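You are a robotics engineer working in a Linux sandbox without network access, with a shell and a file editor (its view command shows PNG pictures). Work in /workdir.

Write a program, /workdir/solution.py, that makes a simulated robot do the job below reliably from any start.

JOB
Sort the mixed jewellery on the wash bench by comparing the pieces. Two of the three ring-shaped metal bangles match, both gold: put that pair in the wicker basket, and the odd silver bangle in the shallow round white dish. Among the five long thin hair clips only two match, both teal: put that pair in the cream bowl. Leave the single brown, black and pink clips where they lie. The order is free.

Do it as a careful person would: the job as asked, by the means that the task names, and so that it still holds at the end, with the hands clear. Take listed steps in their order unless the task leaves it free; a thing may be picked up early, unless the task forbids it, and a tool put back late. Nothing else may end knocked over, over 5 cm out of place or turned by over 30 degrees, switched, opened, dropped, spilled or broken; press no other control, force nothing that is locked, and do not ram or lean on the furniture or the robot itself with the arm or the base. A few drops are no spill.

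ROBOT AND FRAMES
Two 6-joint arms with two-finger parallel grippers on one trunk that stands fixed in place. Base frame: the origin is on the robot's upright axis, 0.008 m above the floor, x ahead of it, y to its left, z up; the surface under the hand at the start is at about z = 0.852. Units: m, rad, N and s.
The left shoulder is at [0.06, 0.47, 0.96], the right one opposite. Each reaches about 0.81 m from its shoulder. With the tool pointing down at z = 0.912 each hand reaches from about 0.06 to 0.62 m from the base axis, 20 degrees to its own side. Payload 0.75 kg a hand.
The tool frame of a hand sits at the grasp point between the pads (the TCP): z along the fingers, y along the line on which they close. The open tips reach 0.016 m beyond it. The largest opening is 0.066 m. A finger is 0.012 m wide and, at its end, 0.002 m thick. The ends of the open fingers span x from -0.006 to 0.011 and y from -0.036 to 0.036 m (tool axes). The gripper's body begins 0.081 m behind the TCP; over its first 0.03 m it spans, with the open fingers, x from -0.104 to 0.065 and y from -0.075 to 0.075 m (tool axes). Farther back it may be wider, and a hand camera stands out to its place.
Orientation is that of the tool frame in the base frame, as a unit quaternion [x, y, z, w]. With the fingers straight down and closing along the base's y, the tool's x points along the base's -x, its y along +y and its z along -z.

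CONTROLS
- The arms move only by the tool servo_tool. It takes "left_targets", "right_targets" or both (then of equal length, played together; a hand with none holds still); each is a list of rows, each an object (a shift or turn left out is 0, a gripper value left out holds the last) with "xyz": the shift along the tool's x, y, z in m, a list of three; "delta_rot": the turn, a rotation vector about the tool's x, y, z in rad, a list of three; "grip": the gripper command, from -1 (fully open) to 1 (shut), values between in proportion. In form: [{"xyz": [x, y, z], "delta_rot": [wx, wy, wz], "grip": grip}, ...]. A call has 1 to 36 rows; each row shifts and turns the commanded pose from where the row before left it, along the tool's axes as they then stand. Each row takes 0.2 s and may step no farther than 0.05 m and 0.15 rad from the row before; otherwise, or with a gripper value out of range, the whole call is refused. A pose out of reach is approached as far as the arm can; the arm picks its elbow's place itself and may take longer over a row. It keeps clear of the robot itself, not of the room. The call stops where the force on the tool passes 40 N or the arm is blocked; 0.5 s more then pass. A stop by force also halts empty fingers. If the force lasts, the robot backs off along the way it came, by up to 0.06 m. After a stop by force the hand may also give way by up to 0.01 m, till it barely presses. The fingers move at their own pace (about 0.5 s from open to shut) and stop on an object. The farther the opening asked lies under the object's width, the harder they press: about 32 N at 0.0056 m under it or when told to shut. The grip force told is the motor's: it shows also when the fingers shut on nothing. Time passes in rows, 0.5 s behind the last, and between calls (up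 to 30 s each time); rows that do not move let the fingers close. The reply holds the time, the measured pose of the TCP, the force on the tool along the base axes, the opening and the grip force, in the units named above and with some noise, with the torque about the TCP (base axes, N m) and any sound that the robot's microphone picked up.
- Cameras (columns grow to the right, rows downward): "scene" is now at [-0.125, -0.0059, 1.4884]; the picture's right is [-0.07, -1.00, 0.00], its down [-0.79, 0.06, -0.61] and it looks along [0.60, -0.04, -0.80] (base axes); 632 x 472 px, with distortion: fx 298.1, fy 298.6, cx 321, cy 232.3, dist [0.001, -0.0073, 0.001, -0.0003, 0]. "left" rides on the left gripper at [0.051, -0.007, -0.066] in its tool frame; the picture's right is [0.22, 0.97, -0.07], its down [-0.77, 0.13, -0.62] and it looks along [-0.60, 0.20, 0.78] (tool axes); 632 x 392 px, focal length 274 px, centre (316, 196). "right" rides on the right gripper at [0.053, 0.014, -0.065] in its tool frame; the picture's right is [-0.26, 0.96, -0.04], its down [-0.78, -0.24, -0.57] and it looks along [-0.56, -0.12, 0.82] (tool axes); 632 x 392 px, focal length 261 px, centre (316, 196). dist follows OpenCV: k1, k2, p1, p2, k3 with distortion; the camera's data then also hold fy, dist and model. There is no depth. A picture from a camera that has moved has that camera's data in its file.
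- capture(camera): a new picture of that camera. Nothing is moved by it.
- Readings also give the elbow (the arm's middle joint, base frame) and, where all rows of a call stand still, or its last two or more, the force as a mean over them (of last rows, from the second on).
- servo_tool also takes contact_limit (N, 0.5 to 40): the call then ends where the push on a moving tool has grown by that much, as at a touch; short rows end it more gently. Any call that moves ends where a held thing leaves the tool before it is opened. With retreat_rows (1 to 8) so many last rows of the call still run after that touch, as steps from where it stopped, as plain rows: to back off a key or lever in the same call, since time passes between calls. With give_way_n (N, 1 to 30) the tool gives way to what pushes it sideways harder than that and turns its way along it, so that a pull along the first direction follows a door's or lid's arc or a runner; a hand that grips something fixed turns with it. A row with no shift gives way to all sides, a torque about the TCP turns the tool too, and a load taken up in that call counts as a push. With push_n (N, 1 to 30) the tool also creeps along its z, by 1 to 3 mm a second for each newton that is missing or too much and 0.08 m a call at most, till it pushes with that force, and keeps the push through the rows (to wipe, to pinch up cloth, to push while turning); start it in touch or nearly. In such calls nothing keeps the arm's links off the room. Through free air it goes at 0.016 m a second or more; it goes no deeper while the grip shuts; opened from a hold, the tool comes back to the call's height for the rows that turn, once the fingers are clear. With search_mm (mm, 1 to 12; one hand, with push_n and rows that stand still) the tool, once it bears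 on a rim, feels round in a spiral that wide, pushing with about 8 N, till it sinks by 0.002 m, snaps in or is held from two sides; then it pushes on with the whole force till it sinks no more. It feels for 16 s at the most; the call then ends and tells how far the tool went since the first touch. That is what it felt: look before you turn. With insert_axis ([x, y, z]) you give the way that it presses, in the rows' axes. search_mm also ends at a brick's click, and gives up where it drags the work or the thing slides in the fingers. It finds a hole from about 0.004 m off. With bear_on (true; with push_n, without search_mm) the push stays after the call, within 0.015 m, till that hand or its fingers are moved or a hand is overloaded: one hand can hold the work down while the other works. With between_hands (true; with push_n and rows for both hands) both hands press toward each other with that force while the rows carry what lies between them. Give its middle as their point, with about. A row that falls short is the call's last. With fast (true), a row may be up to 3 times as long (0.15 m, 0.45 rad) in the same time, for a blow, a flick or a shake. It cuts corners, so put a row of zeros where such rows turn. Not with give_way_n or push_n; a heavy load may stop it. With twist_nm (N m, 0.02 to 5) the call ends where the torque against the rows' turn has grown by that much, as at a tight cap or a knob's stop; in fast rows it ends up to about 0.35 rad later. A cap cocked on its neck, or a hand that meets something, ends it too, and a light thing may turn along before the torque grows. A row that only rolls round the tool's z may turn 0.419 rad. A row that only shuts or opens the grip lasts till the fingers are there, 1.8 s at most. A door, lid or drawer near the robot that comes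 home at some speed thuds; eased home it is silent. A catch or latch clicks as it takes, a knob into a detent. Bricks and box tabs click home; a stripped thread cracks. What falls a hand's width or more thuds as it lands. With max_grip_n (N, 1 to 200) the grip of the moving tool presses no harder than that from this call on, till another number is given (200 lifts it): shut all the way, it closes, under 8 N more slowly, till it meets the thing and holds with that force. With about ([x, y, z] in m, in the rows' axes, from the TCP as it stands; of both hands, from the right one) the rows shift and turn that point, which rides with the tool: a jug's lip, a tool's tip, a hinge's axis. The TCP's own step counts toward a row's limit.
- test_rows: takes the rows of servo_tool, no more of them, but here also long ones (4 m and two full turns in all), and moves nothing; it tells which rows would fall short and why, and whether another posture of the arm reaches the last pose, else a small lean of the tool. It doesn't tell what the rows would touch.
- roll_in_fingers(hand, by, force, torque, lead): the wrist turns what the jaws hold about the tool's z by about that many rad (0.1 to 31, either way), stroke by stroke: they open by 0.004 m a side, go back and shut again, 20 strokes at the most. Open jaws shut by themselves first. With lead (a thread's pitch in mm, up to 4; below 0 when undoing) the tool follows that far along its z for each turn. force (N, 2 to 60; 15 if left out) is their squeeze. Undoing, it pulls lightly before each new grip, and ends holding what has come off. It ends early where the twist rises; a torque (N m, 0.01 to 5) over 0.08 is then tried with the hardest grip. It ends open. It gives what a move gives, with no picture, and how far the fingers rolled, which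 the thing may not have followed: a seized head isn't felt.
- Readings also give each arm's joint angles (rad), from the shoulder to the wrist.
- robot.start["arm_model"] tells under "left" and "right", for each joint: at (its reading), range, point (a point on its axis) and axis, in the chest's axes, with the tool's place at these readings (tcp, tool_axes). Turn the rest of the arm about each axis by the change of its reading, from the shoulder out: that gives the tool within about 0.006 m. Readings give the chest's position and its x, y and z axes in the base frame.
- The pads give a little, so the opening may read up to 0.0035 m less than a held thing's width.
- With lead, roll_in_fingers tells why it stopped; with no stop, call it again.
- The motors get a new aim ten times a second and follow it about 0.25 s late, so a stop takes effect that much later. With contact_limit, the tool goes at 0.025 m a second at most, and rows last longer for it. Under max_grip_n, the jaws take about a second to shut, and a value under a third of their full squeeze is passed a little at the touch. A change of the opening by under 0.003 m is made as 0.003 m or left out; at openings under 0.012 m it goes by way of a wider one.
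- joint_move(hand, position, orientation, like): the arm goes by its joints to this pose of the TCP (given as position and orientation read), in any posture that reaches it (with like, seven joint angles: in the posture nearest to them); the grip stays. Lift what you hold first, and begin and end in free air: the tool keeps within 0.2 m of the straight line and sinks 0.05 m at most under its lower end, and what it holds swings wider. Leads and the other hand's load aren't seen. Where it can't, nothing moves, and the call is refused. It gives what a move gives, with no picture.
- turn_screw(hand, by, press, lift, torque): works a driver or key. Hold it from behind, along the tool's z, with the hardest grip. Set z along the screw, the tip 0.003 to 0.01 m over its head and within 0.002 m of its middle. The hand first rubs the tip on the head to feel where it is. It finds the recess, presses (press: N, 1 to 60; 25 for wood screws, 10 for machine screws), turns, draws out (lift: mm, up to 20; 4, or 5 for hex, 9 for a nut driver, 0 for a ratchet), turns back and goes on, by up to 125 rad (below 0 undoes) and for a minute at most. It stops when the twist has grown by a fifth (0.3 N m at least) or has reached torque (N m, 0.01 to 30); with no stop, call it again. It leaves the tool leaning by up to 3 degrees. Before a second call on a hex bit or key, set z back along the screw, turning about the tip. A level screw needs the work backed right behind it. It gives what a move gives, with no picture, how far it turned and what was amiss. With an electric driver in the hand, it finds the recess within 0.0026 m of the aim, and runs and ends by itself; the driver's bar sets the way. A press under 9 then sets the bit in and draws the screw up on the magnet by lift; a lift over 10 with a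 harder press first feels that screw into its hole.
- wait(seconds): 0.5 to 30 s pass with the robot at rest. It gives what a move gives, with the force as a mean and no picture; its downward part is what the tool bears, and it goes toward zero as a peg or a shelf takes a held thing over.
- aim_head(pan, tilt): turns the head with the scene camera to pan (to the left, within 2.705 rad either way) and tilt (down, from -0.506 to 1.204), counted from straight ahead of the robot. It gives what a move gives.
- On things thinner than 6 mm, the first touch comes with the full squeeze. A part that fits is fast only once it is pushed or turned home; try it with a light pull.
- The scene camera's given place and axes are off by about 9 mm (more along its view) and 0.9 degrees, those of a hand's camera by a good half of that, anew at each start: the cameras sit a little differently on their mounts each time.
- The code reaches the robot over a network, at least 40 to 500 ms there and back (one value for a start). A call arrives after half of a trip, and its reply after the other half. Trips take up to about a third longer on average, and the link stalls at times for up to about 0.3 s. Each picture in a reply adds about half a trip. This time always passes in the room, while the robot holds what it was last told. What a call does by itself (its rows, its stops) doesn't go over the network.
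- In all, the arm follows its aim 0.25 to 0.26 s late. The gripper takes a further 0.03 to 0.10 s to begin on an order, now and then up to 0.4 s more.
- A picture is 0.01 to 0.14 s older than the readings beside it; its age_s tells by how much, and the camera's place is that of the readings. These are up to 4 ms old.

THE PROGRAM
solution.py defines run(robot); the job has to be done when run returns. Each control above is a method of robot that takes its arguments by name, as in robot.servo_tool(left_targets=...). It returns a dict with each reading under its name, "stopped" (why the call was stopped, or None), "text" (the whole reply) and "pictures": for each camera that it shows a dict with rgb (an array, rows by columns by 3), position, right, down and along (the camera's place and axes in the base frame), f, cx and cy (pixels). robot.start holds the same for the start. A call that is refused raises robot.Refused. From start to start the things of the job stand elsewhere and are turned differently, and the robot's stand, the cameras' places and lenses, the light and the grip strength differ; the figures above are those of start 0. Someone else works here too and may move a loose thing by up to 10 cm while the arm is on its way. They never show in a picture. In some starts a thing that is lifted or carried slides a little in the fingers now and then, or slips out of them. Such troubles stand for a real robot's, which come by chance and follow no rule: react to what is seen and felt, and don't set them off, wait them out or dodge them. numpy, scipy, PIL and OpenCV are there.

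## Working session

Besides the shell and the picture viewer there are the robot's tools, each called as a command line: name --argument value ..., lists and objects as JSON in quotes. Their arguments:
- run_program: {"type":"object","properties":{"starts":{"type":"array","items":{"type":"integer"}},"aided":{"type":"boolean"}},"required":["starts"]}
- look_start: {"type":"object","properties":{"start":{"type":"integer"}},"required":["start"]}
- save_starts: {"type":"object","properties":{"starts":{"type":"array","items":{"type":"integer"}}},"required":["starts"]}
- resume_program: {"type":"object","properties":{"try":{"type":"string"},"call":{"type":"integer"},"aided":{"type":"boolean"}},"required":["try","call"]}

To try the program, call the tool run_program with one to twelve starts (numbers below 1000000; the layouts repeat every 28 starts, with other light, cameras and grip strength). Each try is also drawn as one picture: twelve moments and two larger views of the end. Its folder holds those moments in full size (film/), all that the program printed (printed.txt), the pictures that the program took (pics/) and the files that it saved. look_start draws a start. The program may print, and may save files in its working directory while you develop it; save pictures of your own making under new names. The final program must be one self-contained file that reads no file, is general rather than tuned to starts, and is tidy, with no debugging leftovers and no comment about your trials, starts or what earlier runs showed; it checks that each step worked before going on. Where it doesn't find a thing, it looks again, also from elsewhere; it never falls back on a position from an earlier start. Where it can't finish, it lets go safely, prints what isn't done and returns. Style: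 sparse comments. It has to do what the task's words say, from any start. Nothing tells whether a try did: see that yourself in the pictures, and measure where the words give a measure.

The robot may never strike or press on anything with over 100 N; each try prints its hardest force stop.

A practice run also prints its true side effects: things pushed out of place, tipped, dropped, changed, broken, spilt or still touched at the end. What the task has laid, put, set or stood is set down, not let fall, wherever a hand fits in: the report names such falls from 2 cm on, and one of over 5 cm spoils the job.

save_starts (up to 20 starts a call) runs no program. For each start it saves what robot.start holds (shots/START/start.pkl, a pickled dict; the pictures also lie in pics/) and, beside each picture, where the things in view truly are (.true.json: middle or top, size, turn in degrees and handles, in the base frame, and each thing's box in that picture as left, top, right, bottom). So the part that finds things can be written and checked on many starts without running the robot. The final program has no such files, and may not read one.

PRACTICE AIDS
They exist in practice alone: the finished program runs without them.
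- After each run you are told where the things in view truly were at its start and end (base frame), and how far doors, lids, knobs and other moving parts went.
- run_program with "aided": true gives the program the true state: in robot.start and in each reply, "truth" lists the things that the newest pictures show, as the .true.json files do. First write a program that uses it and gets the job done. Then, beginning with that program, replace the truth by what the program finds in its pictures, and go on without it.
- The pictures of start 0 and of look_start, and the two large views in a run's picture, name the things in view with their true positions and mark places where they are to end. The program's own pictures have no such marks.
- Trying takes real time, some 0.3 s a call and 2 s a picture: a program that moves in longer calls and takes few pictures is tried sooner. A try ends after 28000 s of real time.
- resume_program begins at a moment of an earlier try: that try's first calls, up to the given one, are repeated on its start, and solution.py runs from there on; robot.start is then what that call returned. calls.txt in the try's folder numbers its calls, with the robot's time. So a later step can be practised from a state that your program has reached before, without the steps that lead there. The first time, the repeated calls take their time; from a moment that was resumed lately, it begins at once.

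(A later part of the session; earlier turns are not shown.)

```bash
        self.bench.stored.append(resting)
        return True

    def recover(self):
        for arm in self.arms:
            if not arm.parked:
                self.withdraw(arm)
                self.holds(arm)


def run(robot):
    sorter = Sorter(robot)
    sorter.run()
E
cat > src/z_dev.py <<'E'


import pickle as _pickle, time as _time
np.set_printoptions(precision=4, suppress=True, linewidth=220)
_LOG, _STATE = [], {"t": 0, "out": None}


def _fmt(x):
    if isinstance(x, Thing):
        return "<%s %.3f,%.3f,%.3f y%d k%.2f s%.2f t%.2f>" % (x.kind, *x.pos, np.degrees(x.yaw), x.scale, x.score, x.tint)
    return "%.4g" % x if isinstance(x, (float, np.floating)) else str(x)


def dev(*args):
    line = "%6.1f " % _STATE["t"] + " ".join(_fmt(a) for a in args)
    if _STATE["out"]:
        _STATE["out"].write(line + "\n"); _STATE["out"].flush()
    elif _STATE.get("echo"):
        print(line)


class _Spy:
    def __init__(self, robot):
        self.robot, self.start, self.Refused, self.last, self.n = robot, robot.start, robot.Refused, robot.start, 0

    def aim_head(self, **kw):
        return self.robot.aim_head(**kw)

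    def servo_tool(self, **kw):
        r = self.last = self.robot.servo_tool(**kw)
        _STATE["t"] = r["t"]
        h = "left" if "left_targets" in kw else "right"
        arm = _STATE["sorter"].arms[h == "right"]
        R = Rotation.from_quat(r[h + "_orientation"]).as_matrix()
        dev("    .", h[0], len(kw[h + "_targets"]), r[h + "_position"] + R @ TIP, "lag", np.round((r[h + "_position"] - arm.aim[0]) * 1000, 1),
            "F", r[h + "_wrist_force"], r[h + "_opening"], "elb", r[h + "_joint angles"][3], r["stopped"] or "")
        return r

    def capture(self, camera):
        r = self.robot.capture(camera=camera)
        s = _STATE["sorter"]
        arm = s.arms[camera == "right"]
        _LOG.append(dict(cam=camera, t=_STATE["t"], truth=r.get("truth"), pic={k: v for k, v in r["pictures"][camera].items() if k != "rgb"},
                         origin=s.origin.copy(), shift=arm.camera_shift, campos=arm.camera_pos, axes=arm.axes, opening=arm.opening,
                         hold=arm.hold and dict(arm.hold.__dict__), parked=[a.parked for a in s.arms]))
        near = [t for t in r.get("truth") or [] if t["name"] in ("bangle", "hair clip", "salts bowl", "spare soap dish") and "centre" in t
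                and camera != "scene" and np.linalg.norm((t["centre"] - arm.tcp)[:2]) < 0.11]
        dev("  pic", len(_LOG) - 1, camera, *["{%s %.3f,%.3f,%.3f y%d t%d}" % (t["name"][-4:], *(np.r_[t["centre"][:2], t["foot_top_z"][0]] - s.origin), t["yaw"], t["tilt"]) for t in near])
        return r


_run, _init = run, Sorter.__init__


def _spy_init(self, robot):
    _STATE["sorter"] = self
    _init(self, robot)


Sorter.__init__ = _spy_init


def run(robot):
    _STATE["out"] = open("dev.txt", "w")
    try:
        _run(_Spy(robot))
    finally:
        _pickle.dump(_LOG, open("log.pkl", "wb"))
E
cat > dev/build.sh <<'E'
cd /workdir
cat src/a_see.py src/b_plan.py src/c_job.py src/z_dev.py > dev/sol.py
if [ "$1" = final ]; then cat src/a_see.py src/b_plan.py src/c_job.py | grep -v '# DEV' > solution.py; else cp dev/sol.py solution.py; fi
python3 -m py_compile solution.py
E
sh dev/build.sh
cat > dev/t_bench.py <<'E'
import sys,glob,time,json; sys.path[:0]=['dev']
from tr import *; from mont import *
from sol import *; import sol
def load(f):
    c=json.load(open(f[:-4]+'.json')); c['rgb']=cv2.imread(f)[...,::-1].copy(); return c
def show(c,v,b):
    o=v.at(c['rgb'],GRID).astype('u1')[...,::-1]; H=b.heights()
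    h=cv2.applyColorMap(np.clip(np.sqrt(H/.16)*255,0,255).astype('u1'),cv2.COLORMAP_JET); h[~Wood(v).top]//=2
    return [o[225::-1,::-1],h[225::-1,::-1]]
if __name__=='__main__':
    ims=[]
    for f in sys.argv[1:]:
        c=load(f); v=View(c,-UP*.86); b=Bench(); t0=time.time(); b.read(v)
        print(f[:18],'%.1fs'%(time.time()-t0),*[sol._fmt(t) for t in list(b.vessels.values())+b.loose]); ims+=show(c,v,b)
    mont(ims,4,'dev/m0.png')
E
python3 dev/t_bench.py runs/004_start0/pics/007_scene.png $(ls runs/006*/pics/*scene.png | tail -1) shots/{7,12,14,17}/pics/000_scene.png
```

```text
runs/004_start0/pi 0.9s <bowl 0.318,-0.153,0.000 y0 k1.02 s0.89 t-0.03> <dish 0.508,-0.021,0.000 y0 k0.99 s0.90 t-0.00> <basket 0.327,0.038,0.000 y2 k0.99 s0.73 t0.00> <gold 0.278,0.169,0.000 y0 k1.00 s0.92 t-0.18> <silver 0.461,-0.183,0.000 y0 k1.00 s0.91 t-0.04> <gold 0.401,0.211,0.000 y0 k1.00 s0.89 t-0.20> <teal 0.306,-0.324,0.000 y81 k1.00 s0.80 t-0.02> <teal 0.375,-0.327,0.000 y96 k1.00 s0.80 t-0.02>
runs/006_start56/p 0.8s <bowl 0.319,-0.147,0.000 y0 k1.06 s0.88 t-0.00> <dish 0.520,-0.004,0.000 y0 k0.93 s0.58 t0.01> <basket 0.320,0.046,0.000 y4 k0.98 s0.67 t0.00> <gold 0.399,0.230,0.000 y0 k1.00 s0.90 t-0.52>
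shots/7/pics/000_s 0.8s <bowl 0.337,-0.141,0.000 y0 k1.00 s0.97 t-0.15> <dish 0.510,0.005,0.000 y0 k0.98 s0.98 t-0.06> <basket 0.316,0.049,0.000 y3 k1.04 s0.83 t0.00> <gold 0.237,0.183,0.000 y0 k1.00 s0.93 t-0.22> <gold 0.341,0.205,0.000 y0 k1.00 s0.82 t-0.28> <silver 0.462,-0.087,0.000 y0 k1.00 s0.81 t0.03> <teal 0.338,-0.293,0.000 y116 k1.00 s0.74 t-0.01> <teal 0.287,-0.301,0.000 y33 k1.00 s0.73 t-0.00>
shots/12/pics/000_ 0.8s <bowl 0.332,-0.087,0.000 y0 k1.03 s0.97 t-0.09> <dish 0.537,0.050,0.000 y0 k1.02 s0.97 t-0.02> <basket 0.334,0.092,-0.000 y-10 k1.00 s0.68 t0.00> <gold 0.287,0.267,0.000 y0 k1.00 s0.91 t-0.46> <gold 0.436,0.378,0.000 y0 k1.00 s0.81 t-0.39> <silver 0.466,-0.055,0.000 y0 k1.00 s0.76 t0.03> <teal 0.279,-0.224,0.000 y27 k1.00 s0.73 t-0.04> <teal 0.444,-0.327,0.000 y60 k1.00 s0.65 t-0.09>
shots/14/pics/000_ 0.8s <bowl 0.369,-0.103,0.000 y0 k1.09 s0.99 t-0.23> <dish 0.613,0.027,0.000 y0 k1.06 s0.98 t-0.15> <basket 0.416,0.071,0.000 y2 k0.94 s0.77 t0.00> <gold 0.351,0.210,0.000 y0 k1.00 s0.88 t-0.33> <gold 0.504,0.245,0.000 y0 k1.00 s0.84 t-0.37> <silver 0.532,-0.122,0.000 y0 k1.00 s0.79 t-0.11> <teal 0.324,-0.228,0.000 y79 k1.00 s0.70 t-0.08> <teal 0.373,-0.271,0.000 y100 k1.00 s0.65 t-0.08>
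shots/17/pics/000_ 0.8s <bowl 0.425,-0.131,0.000 y0 k0.97 s0.97 t-0.30> <dish 0.595,0.061,0.000 y0 k1.04 s0.98 t-0.08> <basket 0.388,0.126,-0.000 y-3 k1.07 s0.70 t0.00> <gold 0.346,0.291,0.000 y0 k1.00 s0.91 t-0.40> <gold 0.482,0.288,0.000 y0 k1.00 s0.85 t-0.43> <silver 0.555,-0.101,0.000 y0 k1.00 s0.69 t0.08> <teal 0.360,-0.349,0.000 y114 k1.00 s0.59 t-0.07>
```

View /workdir/dev/m0.png

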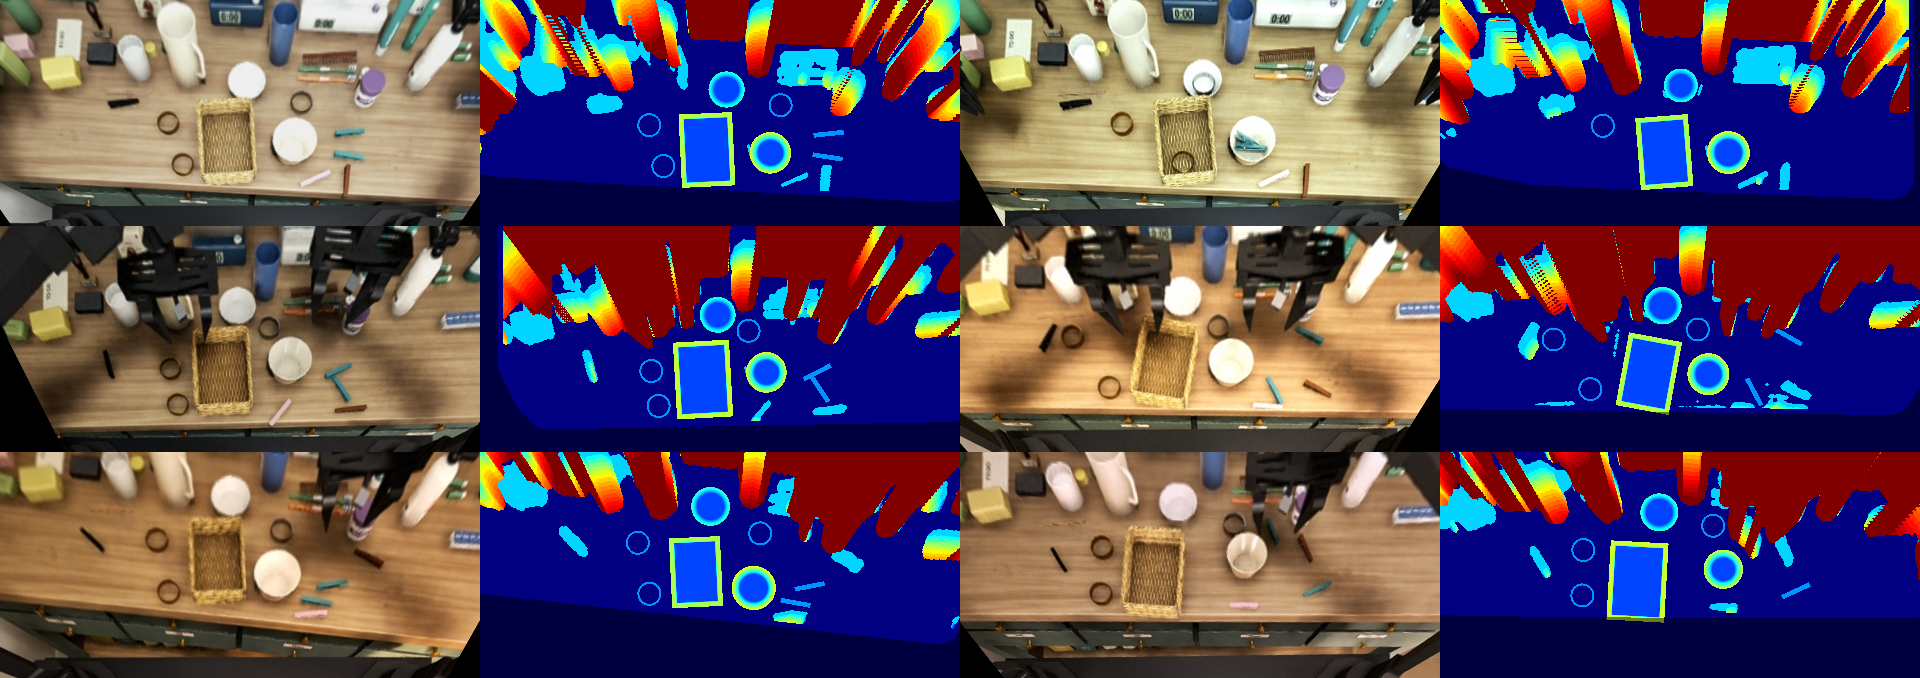

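```bash
cd /workdir && ls -la . src dev runs && wc -l src/*.py && cat dev/build.sh && cat src/a_see.py
```

```text
.:
total 92
drwxr-xr-x  9 agent agent  4096 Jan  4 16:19 .
drwxr-xr-x 22 root  root   4096 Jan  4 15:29 ..
drwxr-xr-x  2 agent agent  4096 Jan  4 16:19 __pycache__
drwxr-xr-x  2 agent agent  4096 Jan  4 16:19 dev
drwxr-xr-x  2 agent agent  4096 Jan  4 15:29 pics
drwxr-xr-x  6 agent agent  4096 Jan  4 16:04 runs
drwxr-xr-x 30 agent agent  4096 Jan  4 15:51 shots
-rw-r--r--  1 agent agent 56032 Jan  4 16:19 solution.py
drwxr-xr-x  2 agent agent  4096 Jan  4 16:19 src
drwxr-xr-x  3 agent agent  4096 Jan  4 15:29 start0

dev:
total 2328
drwxr-xr-x 2 agent agent    4096 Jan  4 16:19 .
drwxr-xr-x 9 agent agent    4096 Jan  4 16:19 ..
-rw-r--r-- 1 agent agent    1472 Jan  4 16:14 O.npy
-rw-r--r-- 1 agent agent     254 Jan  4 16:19 build.sh
-rw-r--r-- 1 agent agent    2608 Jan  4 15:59 exp1.py
-rw-r--r-- 1 agent agent    3845 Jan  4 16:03 exp2.py
-rw-r--r-- 1 agent agent    1317 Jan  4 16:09 feat.py
-rw-r--r-- 1 agent agent    3260 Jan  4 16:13 fing.py
-rw-r--r-- 1 agent agent     913 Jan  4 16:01 grip_view.py
-rw-r--r-- 1 agent agent 1197362 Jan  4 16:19 m0.png
-rw-r--r-- 1 agent agent 1062491 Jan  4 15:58 m1.png
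-rw-r--r-- 1 agent agent     805 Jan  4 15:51 mont.py
-rw-r--r-- 1 agent agent    1425 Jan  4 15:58 ov.py
-rw-r--r-- 1 agent agent   56032 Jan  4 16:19 sol.py
-rw-r--r-- 1 agent agent     937 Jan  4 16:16 t_bask.py
-rw-r--r-- 1 agent agent     742 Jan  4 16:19 t_bench.py
-rw-r--r-- 1 agent agent    1780 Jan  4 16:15 t_scene.py
-rw-r--r-- 1 agent agent     469 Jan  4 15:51 tr.py

runs:
total 24
drwxr-xr-x 6 agent agent 4096 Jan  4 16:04 .
drwxr-xr-x 9 agent agent 4096 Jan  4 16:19 ..
drwxr-xr-x 4 agent agent 4096 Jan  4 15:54 003_start0
drwxr-xr-x 4 agent agent 4096 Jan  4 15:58 004_start0
drwxr-xr-x 4 agent agent 4096 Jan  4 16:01 005_start28
drwxr-xr-x 4 agent agent 4096 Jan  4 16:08 006_start56

src:
total 68
drwxr-xr-x 2 agent agent  4096 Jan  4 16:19 .
drwxr-xr-x 9 agent agent  4096 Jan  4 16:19 ..
-rw-r--r-- 1 agent agent 26492 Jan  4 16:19 a_see.py
-rw-r--r-- 1 agent agent 15645 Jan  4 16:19 b_plan.py
-rw-r--r-- 1 agent agent 11225 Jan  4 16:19 c_job.py
-rw-r--r-- 1 agent agent  2670 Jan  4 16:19 z_dev.py
  531 src/a_see.py
  319 src/b_plan.py
  256 src/c_job.py
   68 src/z_dev.py
 1174 total
cd /workdir
cat src/a_see.py src/b_plan.py src/c_job.py src/z_dev.py > dev/sol.py
if [ "$1" = final ]; then cat src/a_see.py src/b_plan.py src/c_job.py | grep -v '# DEV' > solution.py; else cp dev/sol.py solution.py; fi
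python3 -m py_compile solution.py
"""Sorts the bangles and the teal hair clips into the basket, the dish and the bowl.

Things are kept in the bench frame: x and y as the scene camera sees them, z from the bench top.
Its origin in the base frame is refined by the hand cameras and by touch.
"""
import itertools
from dataclasses import dataclass

import cv2
import numpy as np
from scipy import ndimage
from scipy.spatial.transform import Rotation

HOME_OF = {"gold": "basket", "silver": "dish", "teal": "bowl"}
WANTED = {"gold": 2, "silver": 1, "teal": 2}
NAME = {"gold": "gold bangle", "silver": "silver bangle", "teal": "teal clip"}

NOMINAL_BENCH_Z = 0.86
RING_OUT, RING_IN, RING_MID, RING_HEIGHT = 0.035, 0.031, 0.033, 0.012
CLIP_LENGTH, CLIP_WIDTH, CLIP_HEIGHT = 0.089, 0.012, 0.012
BASKET_HALF = np.array([0.110, 0.080])
RIM_RADIUS = {"bowl": 0.060, "dish": 0.054}
RIM_HEIGHT = {"basket": 0.050, "bowl": 0.052, "dish": 0.027}
FLOOR = 0.006
CLIP_IN_BOWL = 0.026

UP = np.array([0.0, 0.0, 1.0])
DOWN = np.diag([-1.0, 1.0, -1.0])
TIP = np.array([0.0028, 0.0, 0.016])
FULL_OPEN = 0.066
# Corners of one finger in the tool frame, y counted from its pad; the first five are its outline.
FINGER = np.array([
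    [0.0161, 0.0213, -0.028], [0.0075, 0.0014, 0.016], [0.0078, -0.0005, 0.016],
    [-0.0021, -0.0005, 0.016], [-0.0178, 0.0038, -0.028], [0.0180, 0.0038, -0.028],
    [-0.0178, 0.0213, -0.028], [0.0270, 0.0270, -0.038], [0.0270, 0.0040, -0.038],
    [-0.0300, 0.0050, -0.060], [-0.0300, 0.0270, -0.060], [0.0270, 0.0270, -0.054],
    [0.0270, 0.0050, -0.054]])

CELL = 0.003
GRID_CORNER = np.array([0.10, -0.72])
GRID = np.stack(np.meshgrid(GRID_CORNER[0] + CELL * np.arange(250),
                            GRID_CORNER[1] + CELL * np.arange(480), [0.0], indexing="ij"), -1)[:, :, 0]


@dataclass(eq=False)
class Thing:
    kind: str
    pos: np.ndarray  # middle of its underside
    yaw: float = 0.0
    scale: float = 1.0
    score: float = 0.0
    tint: float = 0.0


def apart(a, b):
    return np.linalg.norm((a - b)[..., :2], axis=-1)


def nearest(things, pos, within):
    return min((t for t in things if apart(t.pos, pos) < within), key=lambda t: apart(t.pos, pos), default=None)


def wrap(angle, period=2 * np.pi):
    return (angle + period / 2) % period - period / 2


def turn(axis, angle):
    return Rotation.from_rotvec(np.multiply.outer(angle, np.eye(3)[axis])).as_matrix()


def circle(n):
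    angle = np.arange(n) * 2 * np.pi / n
    return np.stack([np.cos(angle), np.sin(angle), 0 * angle], -1)


def lattice(*axes):
    return np.stack(np.meshgrid(*axes, indexing="ij"), -1).reshape(-1, len(axes))


def patch(middle, reach, step):
    ticks = np.arange(-round(reach / step), round(reach / step) + 1) * step
    return lattice(ticks, ticks, [0.0]).reshape(len(ticks), len(ticks), 3) + middle


def blur(image, sigma):
    return cv2.GaussianBlur(image.astype(np.float32), (0, 0), sigma)


def disc(radius):
    return cv2.getStructuringElement(cv2.MORPH_ELLIPSE, (2 * int(round(radius)) + 1,) * 2)


def climb(score, start, steps):
    """Pattern search for the maximum of a function that scores many rows of values at once."""
    moves = lattice(*[[0, -1, 1]] * len(start))
    best = np.array(start, float)
    for step in steps:
        for _ in range(12):
            values = score(best + moves * step)
            best = best + moves[values.argmax()] * step
            if values.argmax() == 0:
                break
    return best, float(values.max())


def peaks(values, floor, spacing, count):
    top = (values == ndimage.maximum_filter(values, spacing)) & (values > floor)
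    return [tuple(i) for i in np.argwhere(top)[np.argsort(-values[top])[:count]]]


def outline(thing):
    """Points on a thing, whose hull is about its shape."""
    if thing.kind == "teal":
        local = lattice(np.linspace(-0.5, 0.5, 9) * CLIP_LENGTH, [-CLIP_WIDTH / 2, CLIP_WIDTH / 2], [0, CLIP_HEIGHT])
    elif thing.kind == "basket":
        local = lattice([-1, 1], [-1, 1], [0, 1]) * [*BASKET_HALF, RIM_HEIGHT["basket"]]
    elif thing.kind in RIM_RADIUS:
        rim = circle(24) * RIM_RADIUS[thing.kind]
        local = np.vstack([0.55 * rim, rim + UP * RIM_HEIGHT[thing.kind]])
    else:
        local = np.vstack([circle(18) * RING_OUT, circle(18) * RING_OUT + UP * RING_HEIGHT])
    return thing.pos + thing.scale * local @ turn(2, thing.yaw).T


def inset(vessel, points):
    """How far points lie inside a vessel's rim, seen from above."""
    if vessel.kind == "basket":
        local = np.abs((points - vessel.pos) @ turn(2, vessel.yaw))[..., :2]
        return (BASKET_HALF * vessel.scale - local).min(-1)
    return RIM_RADIUS[vessel.kind] * vessel.scale - apart(points, vessel.pos)


class View:
    """A picture as log colours, with its camera and a mask of what the robot does not hide."""

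    def __init__(self, picture, shift):
        self.pos = np.array(picture["position"], float) + shift
        self.axes = np.array([picture[key] for key in ("right", "down", "along")], float)
        self.focal = np.array([picture["f"], picture.get("fy", picture["f"])], np.float32)
        self.middle = np.array([picture["cx"], picture["cy"]], np.float32)
        self.dist = np.array(picture.get("dist", (0, 0)), np.float32)
        self.log = np.log(blur(picture["rgb"], 0.7) + 10)
        red, green, self.blue = cv2.split(self.log)
        self.cool = self.blue - red
        self.green = 2 * green - 1.3 * red - 0.7 * self.blue
        self.teal = ((green - red > 0.17) & (self.cool > 0.1) & (self.blue - green < 0.75 * (green - red)))
        self.seen = np.ones_like(red)

    def project(self, points):
        local = ((points - self.pos) @ self.axes.T).astype(np.float32)
        flat = np.clip(local[..., :2] / np.maximum(local[..., 2:], 1e-3), -30, 30)
        r2 = np.minimum(flat[..., :1] ** 2 + flat[..., 1:] ** 2, 2.5)
        return flat * (1 + self.dist[0] * r2 + self.dist[1] * r2 ** 2) * self.focal + self.middle

    def pixel_size(self, point):
        return max(float((point - self.pos) @ self.axes[2]), 0.03) / float(self.focal[0])

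    @staticmethod
    def read(image, pixels):
        count = pixels.size // 2
        rows = np.resize(pixels.astype(np.float32), (count // 512 + 1, 512, 2))
        values = cv2.remap(image.astype(np.float32, copy=False), rows, None, cv2.INTER_LINEAR)
        return values.reshape(-1, *image.shape[2:])[:count].reshape(pixels.shape[:-1] + image.shape[2:])

    def at(self, image, points):
        return self.read(image, self.project(points))

    def sees(self, points):
        return self.at(self.seen, points) > 0.99

    def cover(self, hulls, margin):
        """Mask of the convex hulls of point sets, widened by a margin in pixels."""
        mask = np.zeros(self.seen.shape, np.uint8)
        for points in hulls:
            cv2.fillConvexPoly(mask, cv2.convexHull(np.round(self.project(points)).astype(np.int32)), 1)
        return cv2.dilate(mask, disc(margin)) > 0

    def hide(self, hulls, margin):
        self.seen[self.cover(hulls, margin)] = 0

    def edges(self, sigma, faint):
        """Edge directions as doubled-angle vectors, of unit length for clear edges, and the seen mask."""
        across, down = (cv2.Sobel(self.log, cv2.CV_32F, *order, scale=1 / 8) * self.seen[..., None]
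                        for order in ((1, 0), (0, 1)))
        xx, yy, xy = (blur((a * b).mean(-1), sigma) for a, b in ((across, across), (down, down), (across, down)))
        weight = self.seen / (xx + yy + faint ** 2)
        return np.dstack([(xx - yy) * weight, 2 * xy * weight, self.seen])


def camera_error(view, tool, axes, opening):
    """Shift of a hand camera in the tool frame that puts the fingers' outline on their picture."""
    corners = np.stack([(FINGER[:5] + [0, opening / 2, 0]) * [1, side, 1] for side in (1, -1)])
    light = np.exp(view.log[..., 0] / 2) / 5
    stations = np.r_[np.linspace(0.2, 0.97, 16), 1.3, 1.7, np.linspace(2.1, 2.9, 8), np.linspace(3.03, 3.8, 16)]
    edge, part = stations.astype(int), (stations % 1)[:, None]

    def contrast(shifts, gap):
        pixels = view.project(tool + (corners - shifts[:, None, None]) @ axes.T)
        first, run = pixels[:, :, edge], np.diff(pixels, axis=2)[:, :, edge]
        normal = run[..., ::-1] * [1, -1] / (np.linalg.norm(run, axis=-1, keepdims=True) + 1e-6)
        normal *= gap * np.sign(((first - pixels.mean(2, keepdims=True)) * normal).sum(-1, keepdims=True))
        spots = first + run * part
        return np.tanh(view.read(light, spots + normal) - view.read(light, spots - normal)).mean((1, 2))

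    ticks = np.arange(-8, 9) * 0.0025
    starts = lattice(ticks, ticks, ticks)
    fits = []
    for shift in starts[np.argsort(-contrast(starts, 7))[:6]]:
        for step, gap in ((0.0012, 5), (0.0006, 3), (0.0003, 1.5)):
            shift, score = climb(lambda s: contrast(s, gap), shift, [step])
        fits.append((shift, score))
    return max(fits, key=lambda fit: fit[1])


def edge_match(view, field, points, tangents):
    """How well the edges in a picture run along curves; hidden parts count a little against."""
    pixels = view.project(points)
    run = view.project(points + 0.001 * tangents) - pixels
    dx, dy = run[..., 0], run[..., 1]
    found = view.read(field, pixels)
    match = (found[..., 0] * (dy * dy - dx * dx) - found[..., 1] * 2 * dx * dy) / (dx * dx + dy * dy + 1e-9)
    return match.mean(-1) / np.maximum(0.15 + 0.85 * found[..., 2].mean(-1), 0.55)


def ring_match(view, field, places):
    out = circle(36)
    facing = (out @ (view.pos - places.mean(0)) > RING_OUT)[:, None]
    rims = np.vstack([out * RING_OUT + UP * RING_HEIGHT, out * RING_IN + UP * RING_HEIGHT,
                      out * np.where(facing, RING_OUT, RING_IN)])
    return edge_match(view, field, places[:, None] + rims, np.tile(np.cross(UP, out), (3, 1)))


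def find_rings(view, area, depth=0.0):
    """Bangles lying at the places of a grid, or up to depth above or below; tint is low for gold."""
    middle = area.mean((0, 1))
    step, size = area[1, 0, 0] - area[0, 0, 0], view.pixel_size(middle)
    coarse = view.edges(max(1.0, 0.6 * step / size), 0.012)
    fine, sharp = view.edges(1.0, 0.015), view.edges(1.0, 0.06)
    out = circle(24)
    top = out * RING_MID + UP * RING_HEIGHT * (1.0 if size < 0.002 else 0.5)
    starts = []
    for rise in np.linspace(-depth, depth, 2 * round(depth / 0.005) + 1):
        places = area + (view.pos - area) * rise / (view.pos[2] - middle[2])
        match = np.array([edge_match(view, coarse, row[:, None] + top, np.cross(UP, out)) for row in places])
        starts += [(match[i], places[i]) for i in peaks(match, 0.2, int(0.02 / step), 16)]
    rings = []
    for _, place in sorted(starts, key=lambda start: -start[0])[:16]:
        ray = (view.pos - place) / np.linalg.norm(view.pos - place)
        basis = np.array([[1, 0, 0], [0, 1, 0], 2 * ray * (depth > 0)])
        for field, steps in ((fine, (0.002, 0.001)), (sharp, (0.0007, 0.0003))):
            place = place + climb(lambda m: ring_match(view, field, place + m @ basis), np.zeros(3), steps)[0] @ basis
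        if abs(place[2] - middle[2]) <= depth + 0.004:
            rings.append(Thing("ring", place, score=float(ring_match(view, fine, place[None])[0])))
    kept = []
    for ring in sorted(rings, key=lambda ring: -ring.score):
        if ring.score > 0.3 and not nearest(kept, ring.pos, 0.025) and is_hollow(view, ring):
            kept.append(ring)
    return kept


def is_hollow(view, ring):
    """Whether the same ground shows within a ring as around it; also notes the ring's tint."""
    def colour(*circles):
        points = ring.pos + np.vstack([circle(36) * r + UP * z for r, z in circles])
        return view.at(view.log, points)[view.sees(points)]

    band, within = colour((RING_MID, 0.006), (RING_MID, 0.010)), colour((0.006, 0.006), (0.013, 0.006))
    around = colour((0.050, 0.006), (0.056, 0.006))
    if min(len(band), len(within), len(around)) < 10:
        return False
    ground = np.median(within, 0)
    ring.tint = float(np.median(band[:, 2] - band[:, 0]) - (ground[2] - ground[0]))
    ring.kind = "gold" if ring.tint < -0.2 else "silver"
    change = around - ground
    unlike = np.linalg.norm(change - 0.8 * change.mean(1, keepdims=True), axis=1)
    ring.unlike = np.quantile(unlike, 0.3); ring.dark = np.median(band.mean(1)) - ground.mean(); ring.gcool = ground[2] - ground[0]  # DEV
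    return np.quantile(unlike, 0.3) < 0.16


def best_box(value, step, half, border, angles):
    """Best place and turn for a box that is high in a square patch of values, with a low border."""
    n = len(value)
    inner = tuple(2 * int(round(h / step - 0.5)) + 1 for h in half[::-1])
    outer = tuple(k + 2 * int(round(border / step)) for k in inner)
    best = (-np.inf, None, None)
    for angle in angles:
        warp = cv2.getRotationMatrix2D(((n - 1) / 2,) * 2, -np.degrees(angle), 1)
        turned = cv2.warpAffine(value.astype(np.float32), warp, (n, n))
        within, whole = (cv2.boxFilter(turned, -1, k, normalize=False, borderType=cv2.BORDER_CONSTANT)
                         for k in (inner, outer))
        score = blur(within / np.prod(inner) - (whole - within) / (np.prod(outer) - np.prod(inner)), 1.0) / 2
        index = np.unravel_index(score.argmax(), score.shape)
        if score[index] > best[0]:
            best = (float(score[index]), turn(2, angle)[:, :2] @ (np.array(index) - (n - 1) / 2) * step, angle)
    return best


def find_clips(view, area):
    """Teal rods of a clip's size that lie at the places of a grid."""
    lift, step = UP * CLIP_HEIGHT / 2, 0.0015
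    teal = view.teal * view.seen
    labels, _ = ndimage.label(view.at(teal, area + lift) > 0.5)
    sizes = np.bincount(labels.ravel()) * (area[1, 0, 0] - area[0, 0, 0]) ** 2
    clips = []
    for label in 1 + np.flatnonzero((sizes[1:] > 2e-4) & (sizes[1:] < 6e-3)):
        middle = area[labels == label].mean(0)
        points = patch(middle, 0.11, step)
        value = view.at(2 * teal - view.seen, points + lift)
        for _ in range(2):
            for clip in clips:
                value[on_clip(clip, points, 0.003) & (value > 0)] = 0
            half = (CLIP_LENGTH / 2, 0.007)
            _, _, yaw = best_box(value, step, half, 0.012, np.radians(np.arange(0, 180, 6)))
            score, offset, yaw = best_box(value, step, half, 0.012, yaw + np.radians(np.arange(-4, 5)))
            clip = Thing("teal", middle + offset, yaw, score=score)
            if score < 0.3 or value[on_clip(clip, points, 0)].mean() < 0.25:
                break
            centre_clip(clip, points, value)
            clip.tint = float(np.median(view.at(view.blue - view.log[..., 1], points[on_clip(clip, points, 0) & (value > 0)] + lift)))
            clips.append(clip)
    return sorted(clips, key=lambda clip: -clip.score)


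def on_clip(clip, points, margin):
    local = np.abs((points - clip.pos) @ turn(2, clip.yaw))
    return (local[..., 0] < CLIP_LENGTH / 2 + margin) & (local[..., 1] < CLIP_WIDTH / 2 + margin)


def centre_clip(clip, points, value):
    """Lays a clip's axis on the middle line of its teal strip and notes the strip's length."""
    axes = turn(2, clip.yaw)
    local = (points - clip.pos) @ axes
    strip = np.abs(local[..., 1]) < 0.015
    slices = []
    for along in np.arange(-0.042, 0.043, 0.006):
        cut = strip & (np.abs(local[..., 0] - along) < 0.003)
        if cut.any() and np.abs(value[cut]).mean() > 0.85 and 0.2 < (value[cut] > 0).mean() < 0.8:
            slices.append((along, local[..., 1][cut & (value > 0)].mean()))
    if len(slices) >= 5:
        along, across = np.array(slices).T
        slope = np.median([(across[j] - across[i]) / (along[j] - along[i])
                           for i, j in itertools.combinations(range(len(along)), 2)])
        clip.pos = clip.pos + axes[:, 1] * np.median(across - slope * along)
        clip.yaw += np.arctan(slope)


def rim_contrast(view, places, radii, gap):
    """How clearly circles part a pale inside from a darker outside."""
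    out = circle(40)
    pale = np.dstack([view.blue, view.seen])
    inner, outer, deep = (view.at(pale, places[:, None] + out * radius[:, None, None])
                          for radius in (radii - gap, radii + gap, radii * 0.75))
    seen = inner[..., 1] * outer[..., 1] > 0.98
    inside = np.where(deep[..., 1] > 0.99, np.minimum(inner[..., 0], deep[..., 0] + 0.4), inner[..., 0])
    return (np.tanh((inside - outer[..., 0]) / 0.35) * seen).mean(1) / np.maximum(0.15 + 0.85 * seen.mean(1), 0.45)


def find_rims(view, area, kind, count):
    """Pale round vessels of about the size of the given kind that stand at the places of a grid."""
    step, lift, radius = area[1, 0, 0] - area[0, 0, 0], UP * RIM_HEIGHT[kind], RIM_RADIUS[kind]
    coarse = np.array([rim_contrast(view, row + lift, np.full(len(row), radius), 0.011) for row in area])
    found = []
    for index in peaks(coarse, 0.25, int(0.04 / step), count):
        fit = np.r_[area[index][:2], radius]
        for gap in (0.007, max(0.002, 1.5 * view.pixel_size(area[index]))):
            fit, score = climb(lambda f: rim_contrast(view, f * [1, 1, 0] + lift, f[:, 2], gap), fit, (0.002, 0.0007))
        vessel = Thing(kind, fit * [1, 1, 0], scale=fit[2] / radius, score=score)
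        points = vessel.pos + lift + np.vstack([circle(24) * fit[2] * part for part in (0.3, 0.6, 0.8)])
        points = points[view.sees(points)]
        if 0.82 < vessel.scale < 1.18 and score > 0.45 and len(points):
            vessel.tint = float(np.median(view.at(view.cool, points)))
            found.append(vessel)
    return sorted(found, key=lambda vessel: -vessel.score)


class Wood:
    """Where a scene picture shows bare bench top, and how its colours depart from that wood."""

    def __init__(self, view):
        grey = view.log.mean(-1)
        rough = blur(np.abs(grey - blur(grey, 1.0)), 1.5)
        cool, green = blur(view.cool, 0.8), blur(view.green, 1.0)
        rows, columns = np.indices(grey.shape) / 300.0
        terms = np.dstack([1 + 0 * grey, grey, rows, columns, columns ** 2])
        points = lattice(np.arange(0.28, 0.54, 0.008), np.arange(-0.65, 0.65, 0.008), [0.0])
        picked = tuple(view.project(points[view.sees(points)]).astype(int).T[::-1])
        self.rough = np.log(rough / np.quantile(rough[picked], 0.3) + 1e-3)
        plain = (self.rough[picked] < 0.4) & (np.abs(cool[picked] - np.median(cool[picked])) < 0.25)
        usual = plain
        for _ in range(3):
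            self.cool, self.green = (image - terms @ np.linalg.lstsq(terms[picked][usual], image[picked][usual], rcond=None)[0]
                                     for image in (cool, green))
            self.bare = (np.abs(self.cool) < 0.12) & (np.abs(self.green) < 0.11)
            usual = plain & self.bare[picked]
        self.bare &= self.rough < 1.5
        smooth = view.at(self.bare & (self.rough < 0.7), GRID) > 0.5
        labels, _ = ndimage.label(cv2.morphologyEx(smooth.astype(np.uint8), cv2.MORPH_OPEN, disc(0.03 / CELL)))
        wide = np.isin(labels, 1 + np.flatnonzero(np.bincount(labels[60:].ravel())[1:] * CELL ** 2 > 0.01))
        self.top = np.zeros(wide.shape, np.uint8)
        if wide.any():
            cv2.fillConvexPoly(self.top, cv2.convexHull(np.argwhere(wide)[:, ::-1].astype(np.int32)), 1)
        self.top = np.maximum.accumulate(cv2.dilate(self.top, disc(0.012 / CELL)), 0) > 0

    def carries(self, thing):
        return bool(self.top[cell_of(thing.pos)])


def cell_of(points):
    index = np.round((points[..., :2] - GRID_CORNER) / CELL).astype(int)
    return np.clip(index[..., 0], 0, GRID.shape[0] - 1), np.clip(index[..., 1], 0, GRID.shape[1] - 1)


def basket_match(view, fits):
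    """How well baskets (x, y, yaw, scale) match the border of a straw-coloured shape."""
    ticks = np.linspace(-0.75, 0.75, 16)
    rim = np.vstack([lattice(ticks, [-1, 1], [0]), lattice([-1, 1], ticks, [0])])
    axes, place, scale = turn(2, -fits[:, 2]), fits[:, None, :3] * [1, 1, 0], fits[:, 3, None, None]
    outward = np.trunc(rim) @ axes
    top = place + scale * ((rim * [*BASKET_HALF, 0]) @ axes + UP * (RIM_HEIGHT["basket"] - 0.003))
    wall_shows = ((view.pos - top) * outward).sum(-1, keepdims=True) > 0.15 * view.pos[2]
    border = np.where(wall_shows, top * [1, 1, 0] - 0.007 * outward, top)
    straw = np.dstack([view.green - 0.5 * view.cool, view.seen])
    inner, outer = (view.at(straw, border + outward * by) for by in (-0.005, 0.005))
    seen = inner[..., 1] * outer[..., 1] > 0.98
    return (np.tanh((inner[..., 0] - outer[..., 0]) / 0.15) * seen).mean(1) / np.maximum(seen.mean(1), 0.25)


def find_basket(view, wood):
    """The basket in a scene picture: a rough, warm-coloured box on the smooth wood."""
    wicker = np.clip(np.minimum((wood.rough - 0.7) / 0.3, (0.08 - blur(wood.cool, 1.5)) / 0.06), -1, 1)
    middle = np.array([0.42, 0.0, RIM_HEIGHT["basket"] / 2])
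    value = view.at(wicker * view.seen, patch(middle, 0.55, 0.005))
    score, offset, yaw = best_box(value, 0.005, BASKET_HALF + [0.02, 0.005], 0.025, np.radians(np.arange(-90, 90, 5)))
    if score < 0.35:
        return None
    unit, ticks = np.array([1, 1, 8, 8]), np.arange(-3, 4) * 0.006
    starts = np.r_[(middle + offset)[:2], yaw, 1] + lattice(ticks * 1.3, ticks, ticks, ticks[2:5]) * unit
    fit, score = climb(lambda fits: basket_match(view, fits) - 3 * (fits[:, 3] - 1) ** 2,
                       starts[basket_match(view, starts).argmax()], (0.003 * unit, 0.001 * unit))
    return Thing("basket", fit[:3] * [1, 1, 0], fit[2], fit[3], score)


def clutter_heights(view, wood, known):
    """A cautious height map of all else: thin shapes lie flat, broad ones may stand as tall as they look."""
    other = ~wood.bare & ~view.cover([outline(thing) for thing in known], 3)
    heights = 0.018 * cv2.morphologyEx((view.at(other, GRID + UP * 0.006) > 0.5).astype(np.uint8), cv2.MORPH_OPEN, disc(1))
    solid = (other & (wood.cool > 0.1)).astype(np.uint8)
    solid = cv2.morphologyEx(solid, cv2.MORPH_OPEN, disc(0.011 / view.pixel_size(np.array([0.55, 0, 0]))))
    solid = cv2.dilate(solid, np.ones((7, 3), np.uint8), anchor=(1, 6))
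    standing = np.ones(heights.shape, bool)
    for level in np.arange(0.0, 0.161, 0.008):
        standing &= view.at(solid, GRID + UP * level) > 0.5
        heights[standing] = np.maximum(heights[standing], level)
    return heights * cv2.erode(wood.top.astype(np.uint8), disc(0.015 / CELL))


class Bench:
    """What is known to lie where."""

    def __init__(self):
        self.vessels = {}
        self.loose = []
        self.stored = []
        self.clutter = np.zeros(GRID.shape[:2])

    def read(self, view):
        wood = Wood(view)
        for kind, vessel in dict(self.round_vessels(view, wood), basket=find_basket(view, wood)).items():
            if vessel:
                self.move_vessel(vessel)
        rings = [ring for ring in find_rings(view, GRID[20:215]) if ring.score > 0.6]
        clips = [clip for clip in find_clips(view, GRID) if clip.score > 0.42 and not self.stands_up(view, clip)]
        pieces = [piece for piece in rings + clips if wood.carries(piece)]
        self.clutter = clutter_heights(view, wood, pieces + list(self.vessels.values()))
        mouths = view.cover([outline(vessel) for vessel in self.vessels.values() if vessel.kind != "basket"], 0)
        self.loose = [piece for piece in pieces if view.at(mouths, piece.pos) < 0.5 and not self.is_home(piece)]
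        self.compare_bangles()

    def round_vessels(self, view, wood):
        found = {}
        for kind in set(RIM_RADIUS) & set(self.vessels):
            rims = find_rims(view, patch(self.vessels[kind].pos, 0.11, 0.006), kind, 3)
            found.update({kind: rim for rim in rims[:1] if rim.score > 0.7 and apart(rim.pos, self.vessels[kind].pos) < 0.11})
        if set(RIM_RADIUS) <= set(self.vessels):
            return found
        rims = [rim for rim in find_rims(view, GRID[20:225:2, ::2], "bowl", 10) if rim.score > 0.7 and wood.carries(rim)]
        pair = rims[:1] + [rim for rim in rims if apart(rim.pos, rims[0].pos) > 0.07][:1]
        if len(pair) < 2:
            return {}
        # The bowl is the wider and the creamier of the two.
        dish, bowl = sorted(pair, key=lambda rim: rim.scale - 2 * rim.tint)
        return {"bowl": bowl, **{"dish": rim for rim in find_rims(view, patch(dish.pos, 0.06, 0.006), "dish", 1)}}

    def move_vessel(self, vessel):
        for piece in self.stored:
            if HOME_OF[piece.kind] == vessel.kind:
                piece.pos = piece.pos + vessel.pos - self.vessels[vessel.kind].pos
        self.vessels[vessel.kind] = vessel

    def stands_up(self, view, clip):
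        """Whether a teal streak is rather one of the things that stand along the back."""
        ray = clip.pos - view.pos
        back = max((vessel.pos[0] for vessel in self.vessels.values()), default=0.6)
        upright = abs(wrap(np.arctan2(ray[1], ray[0]) - clip.yaw, np.pi)) < 0.3
        return clip.pos[0] > max(back, 0.55) + (0.0 if upright else 0.08)

    def compare_bangles(self):
        """Of the bangles still to sort, the least yellow is the silver one."""
        rings = [piece for piece in self.loose if piece.kind != "teal"]
        if len(rings) == self.missing("gold") + self.missing("silver"):
            for rank, ring in enumerate(sorted(rings, key=lambda ring: ring.tint)):
                ring.kind = "gold" if rank < self.missing("gold") else "silver"

    def missing(self, kind):
        return max(0, WANTED[kind] - sum(piece.kind == kind for piece in self.stored))

    def is_home(self, piece):
        home = self.vessels.get(HOME_OF[piece.kind])
        return bool(home and inset(home, piece.pos) > 0.025)

    def heights(self, without=None):
        heights = self.clutter.copy()
        for kind, vessel in self.vessels.items():
            depth = inset(vessel, GRID)
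            wall = {"basket": (0.012, 0.015), "bowl": (0.002, 0.024), "dish": (0.002, 0.017)}[kind]
            heights[depth > -0.001] = np.interp(depth, wall, (RIM_HEIGHT[kind] * vessel.scale, FLOOR))[depth > -0.001]
        for piece in self.loose + self.stored:
            if piece is not without:
                on = on_clip(piece, GRID, 0.001) if piece.kind == "teal" else np.abs(apart(GRID, piece.pos) - RING_MID) < 0.003
                heights[on] = np.maximum(heights[on], piece.pos[2] + RING_HEIGHT)
        return heights
```

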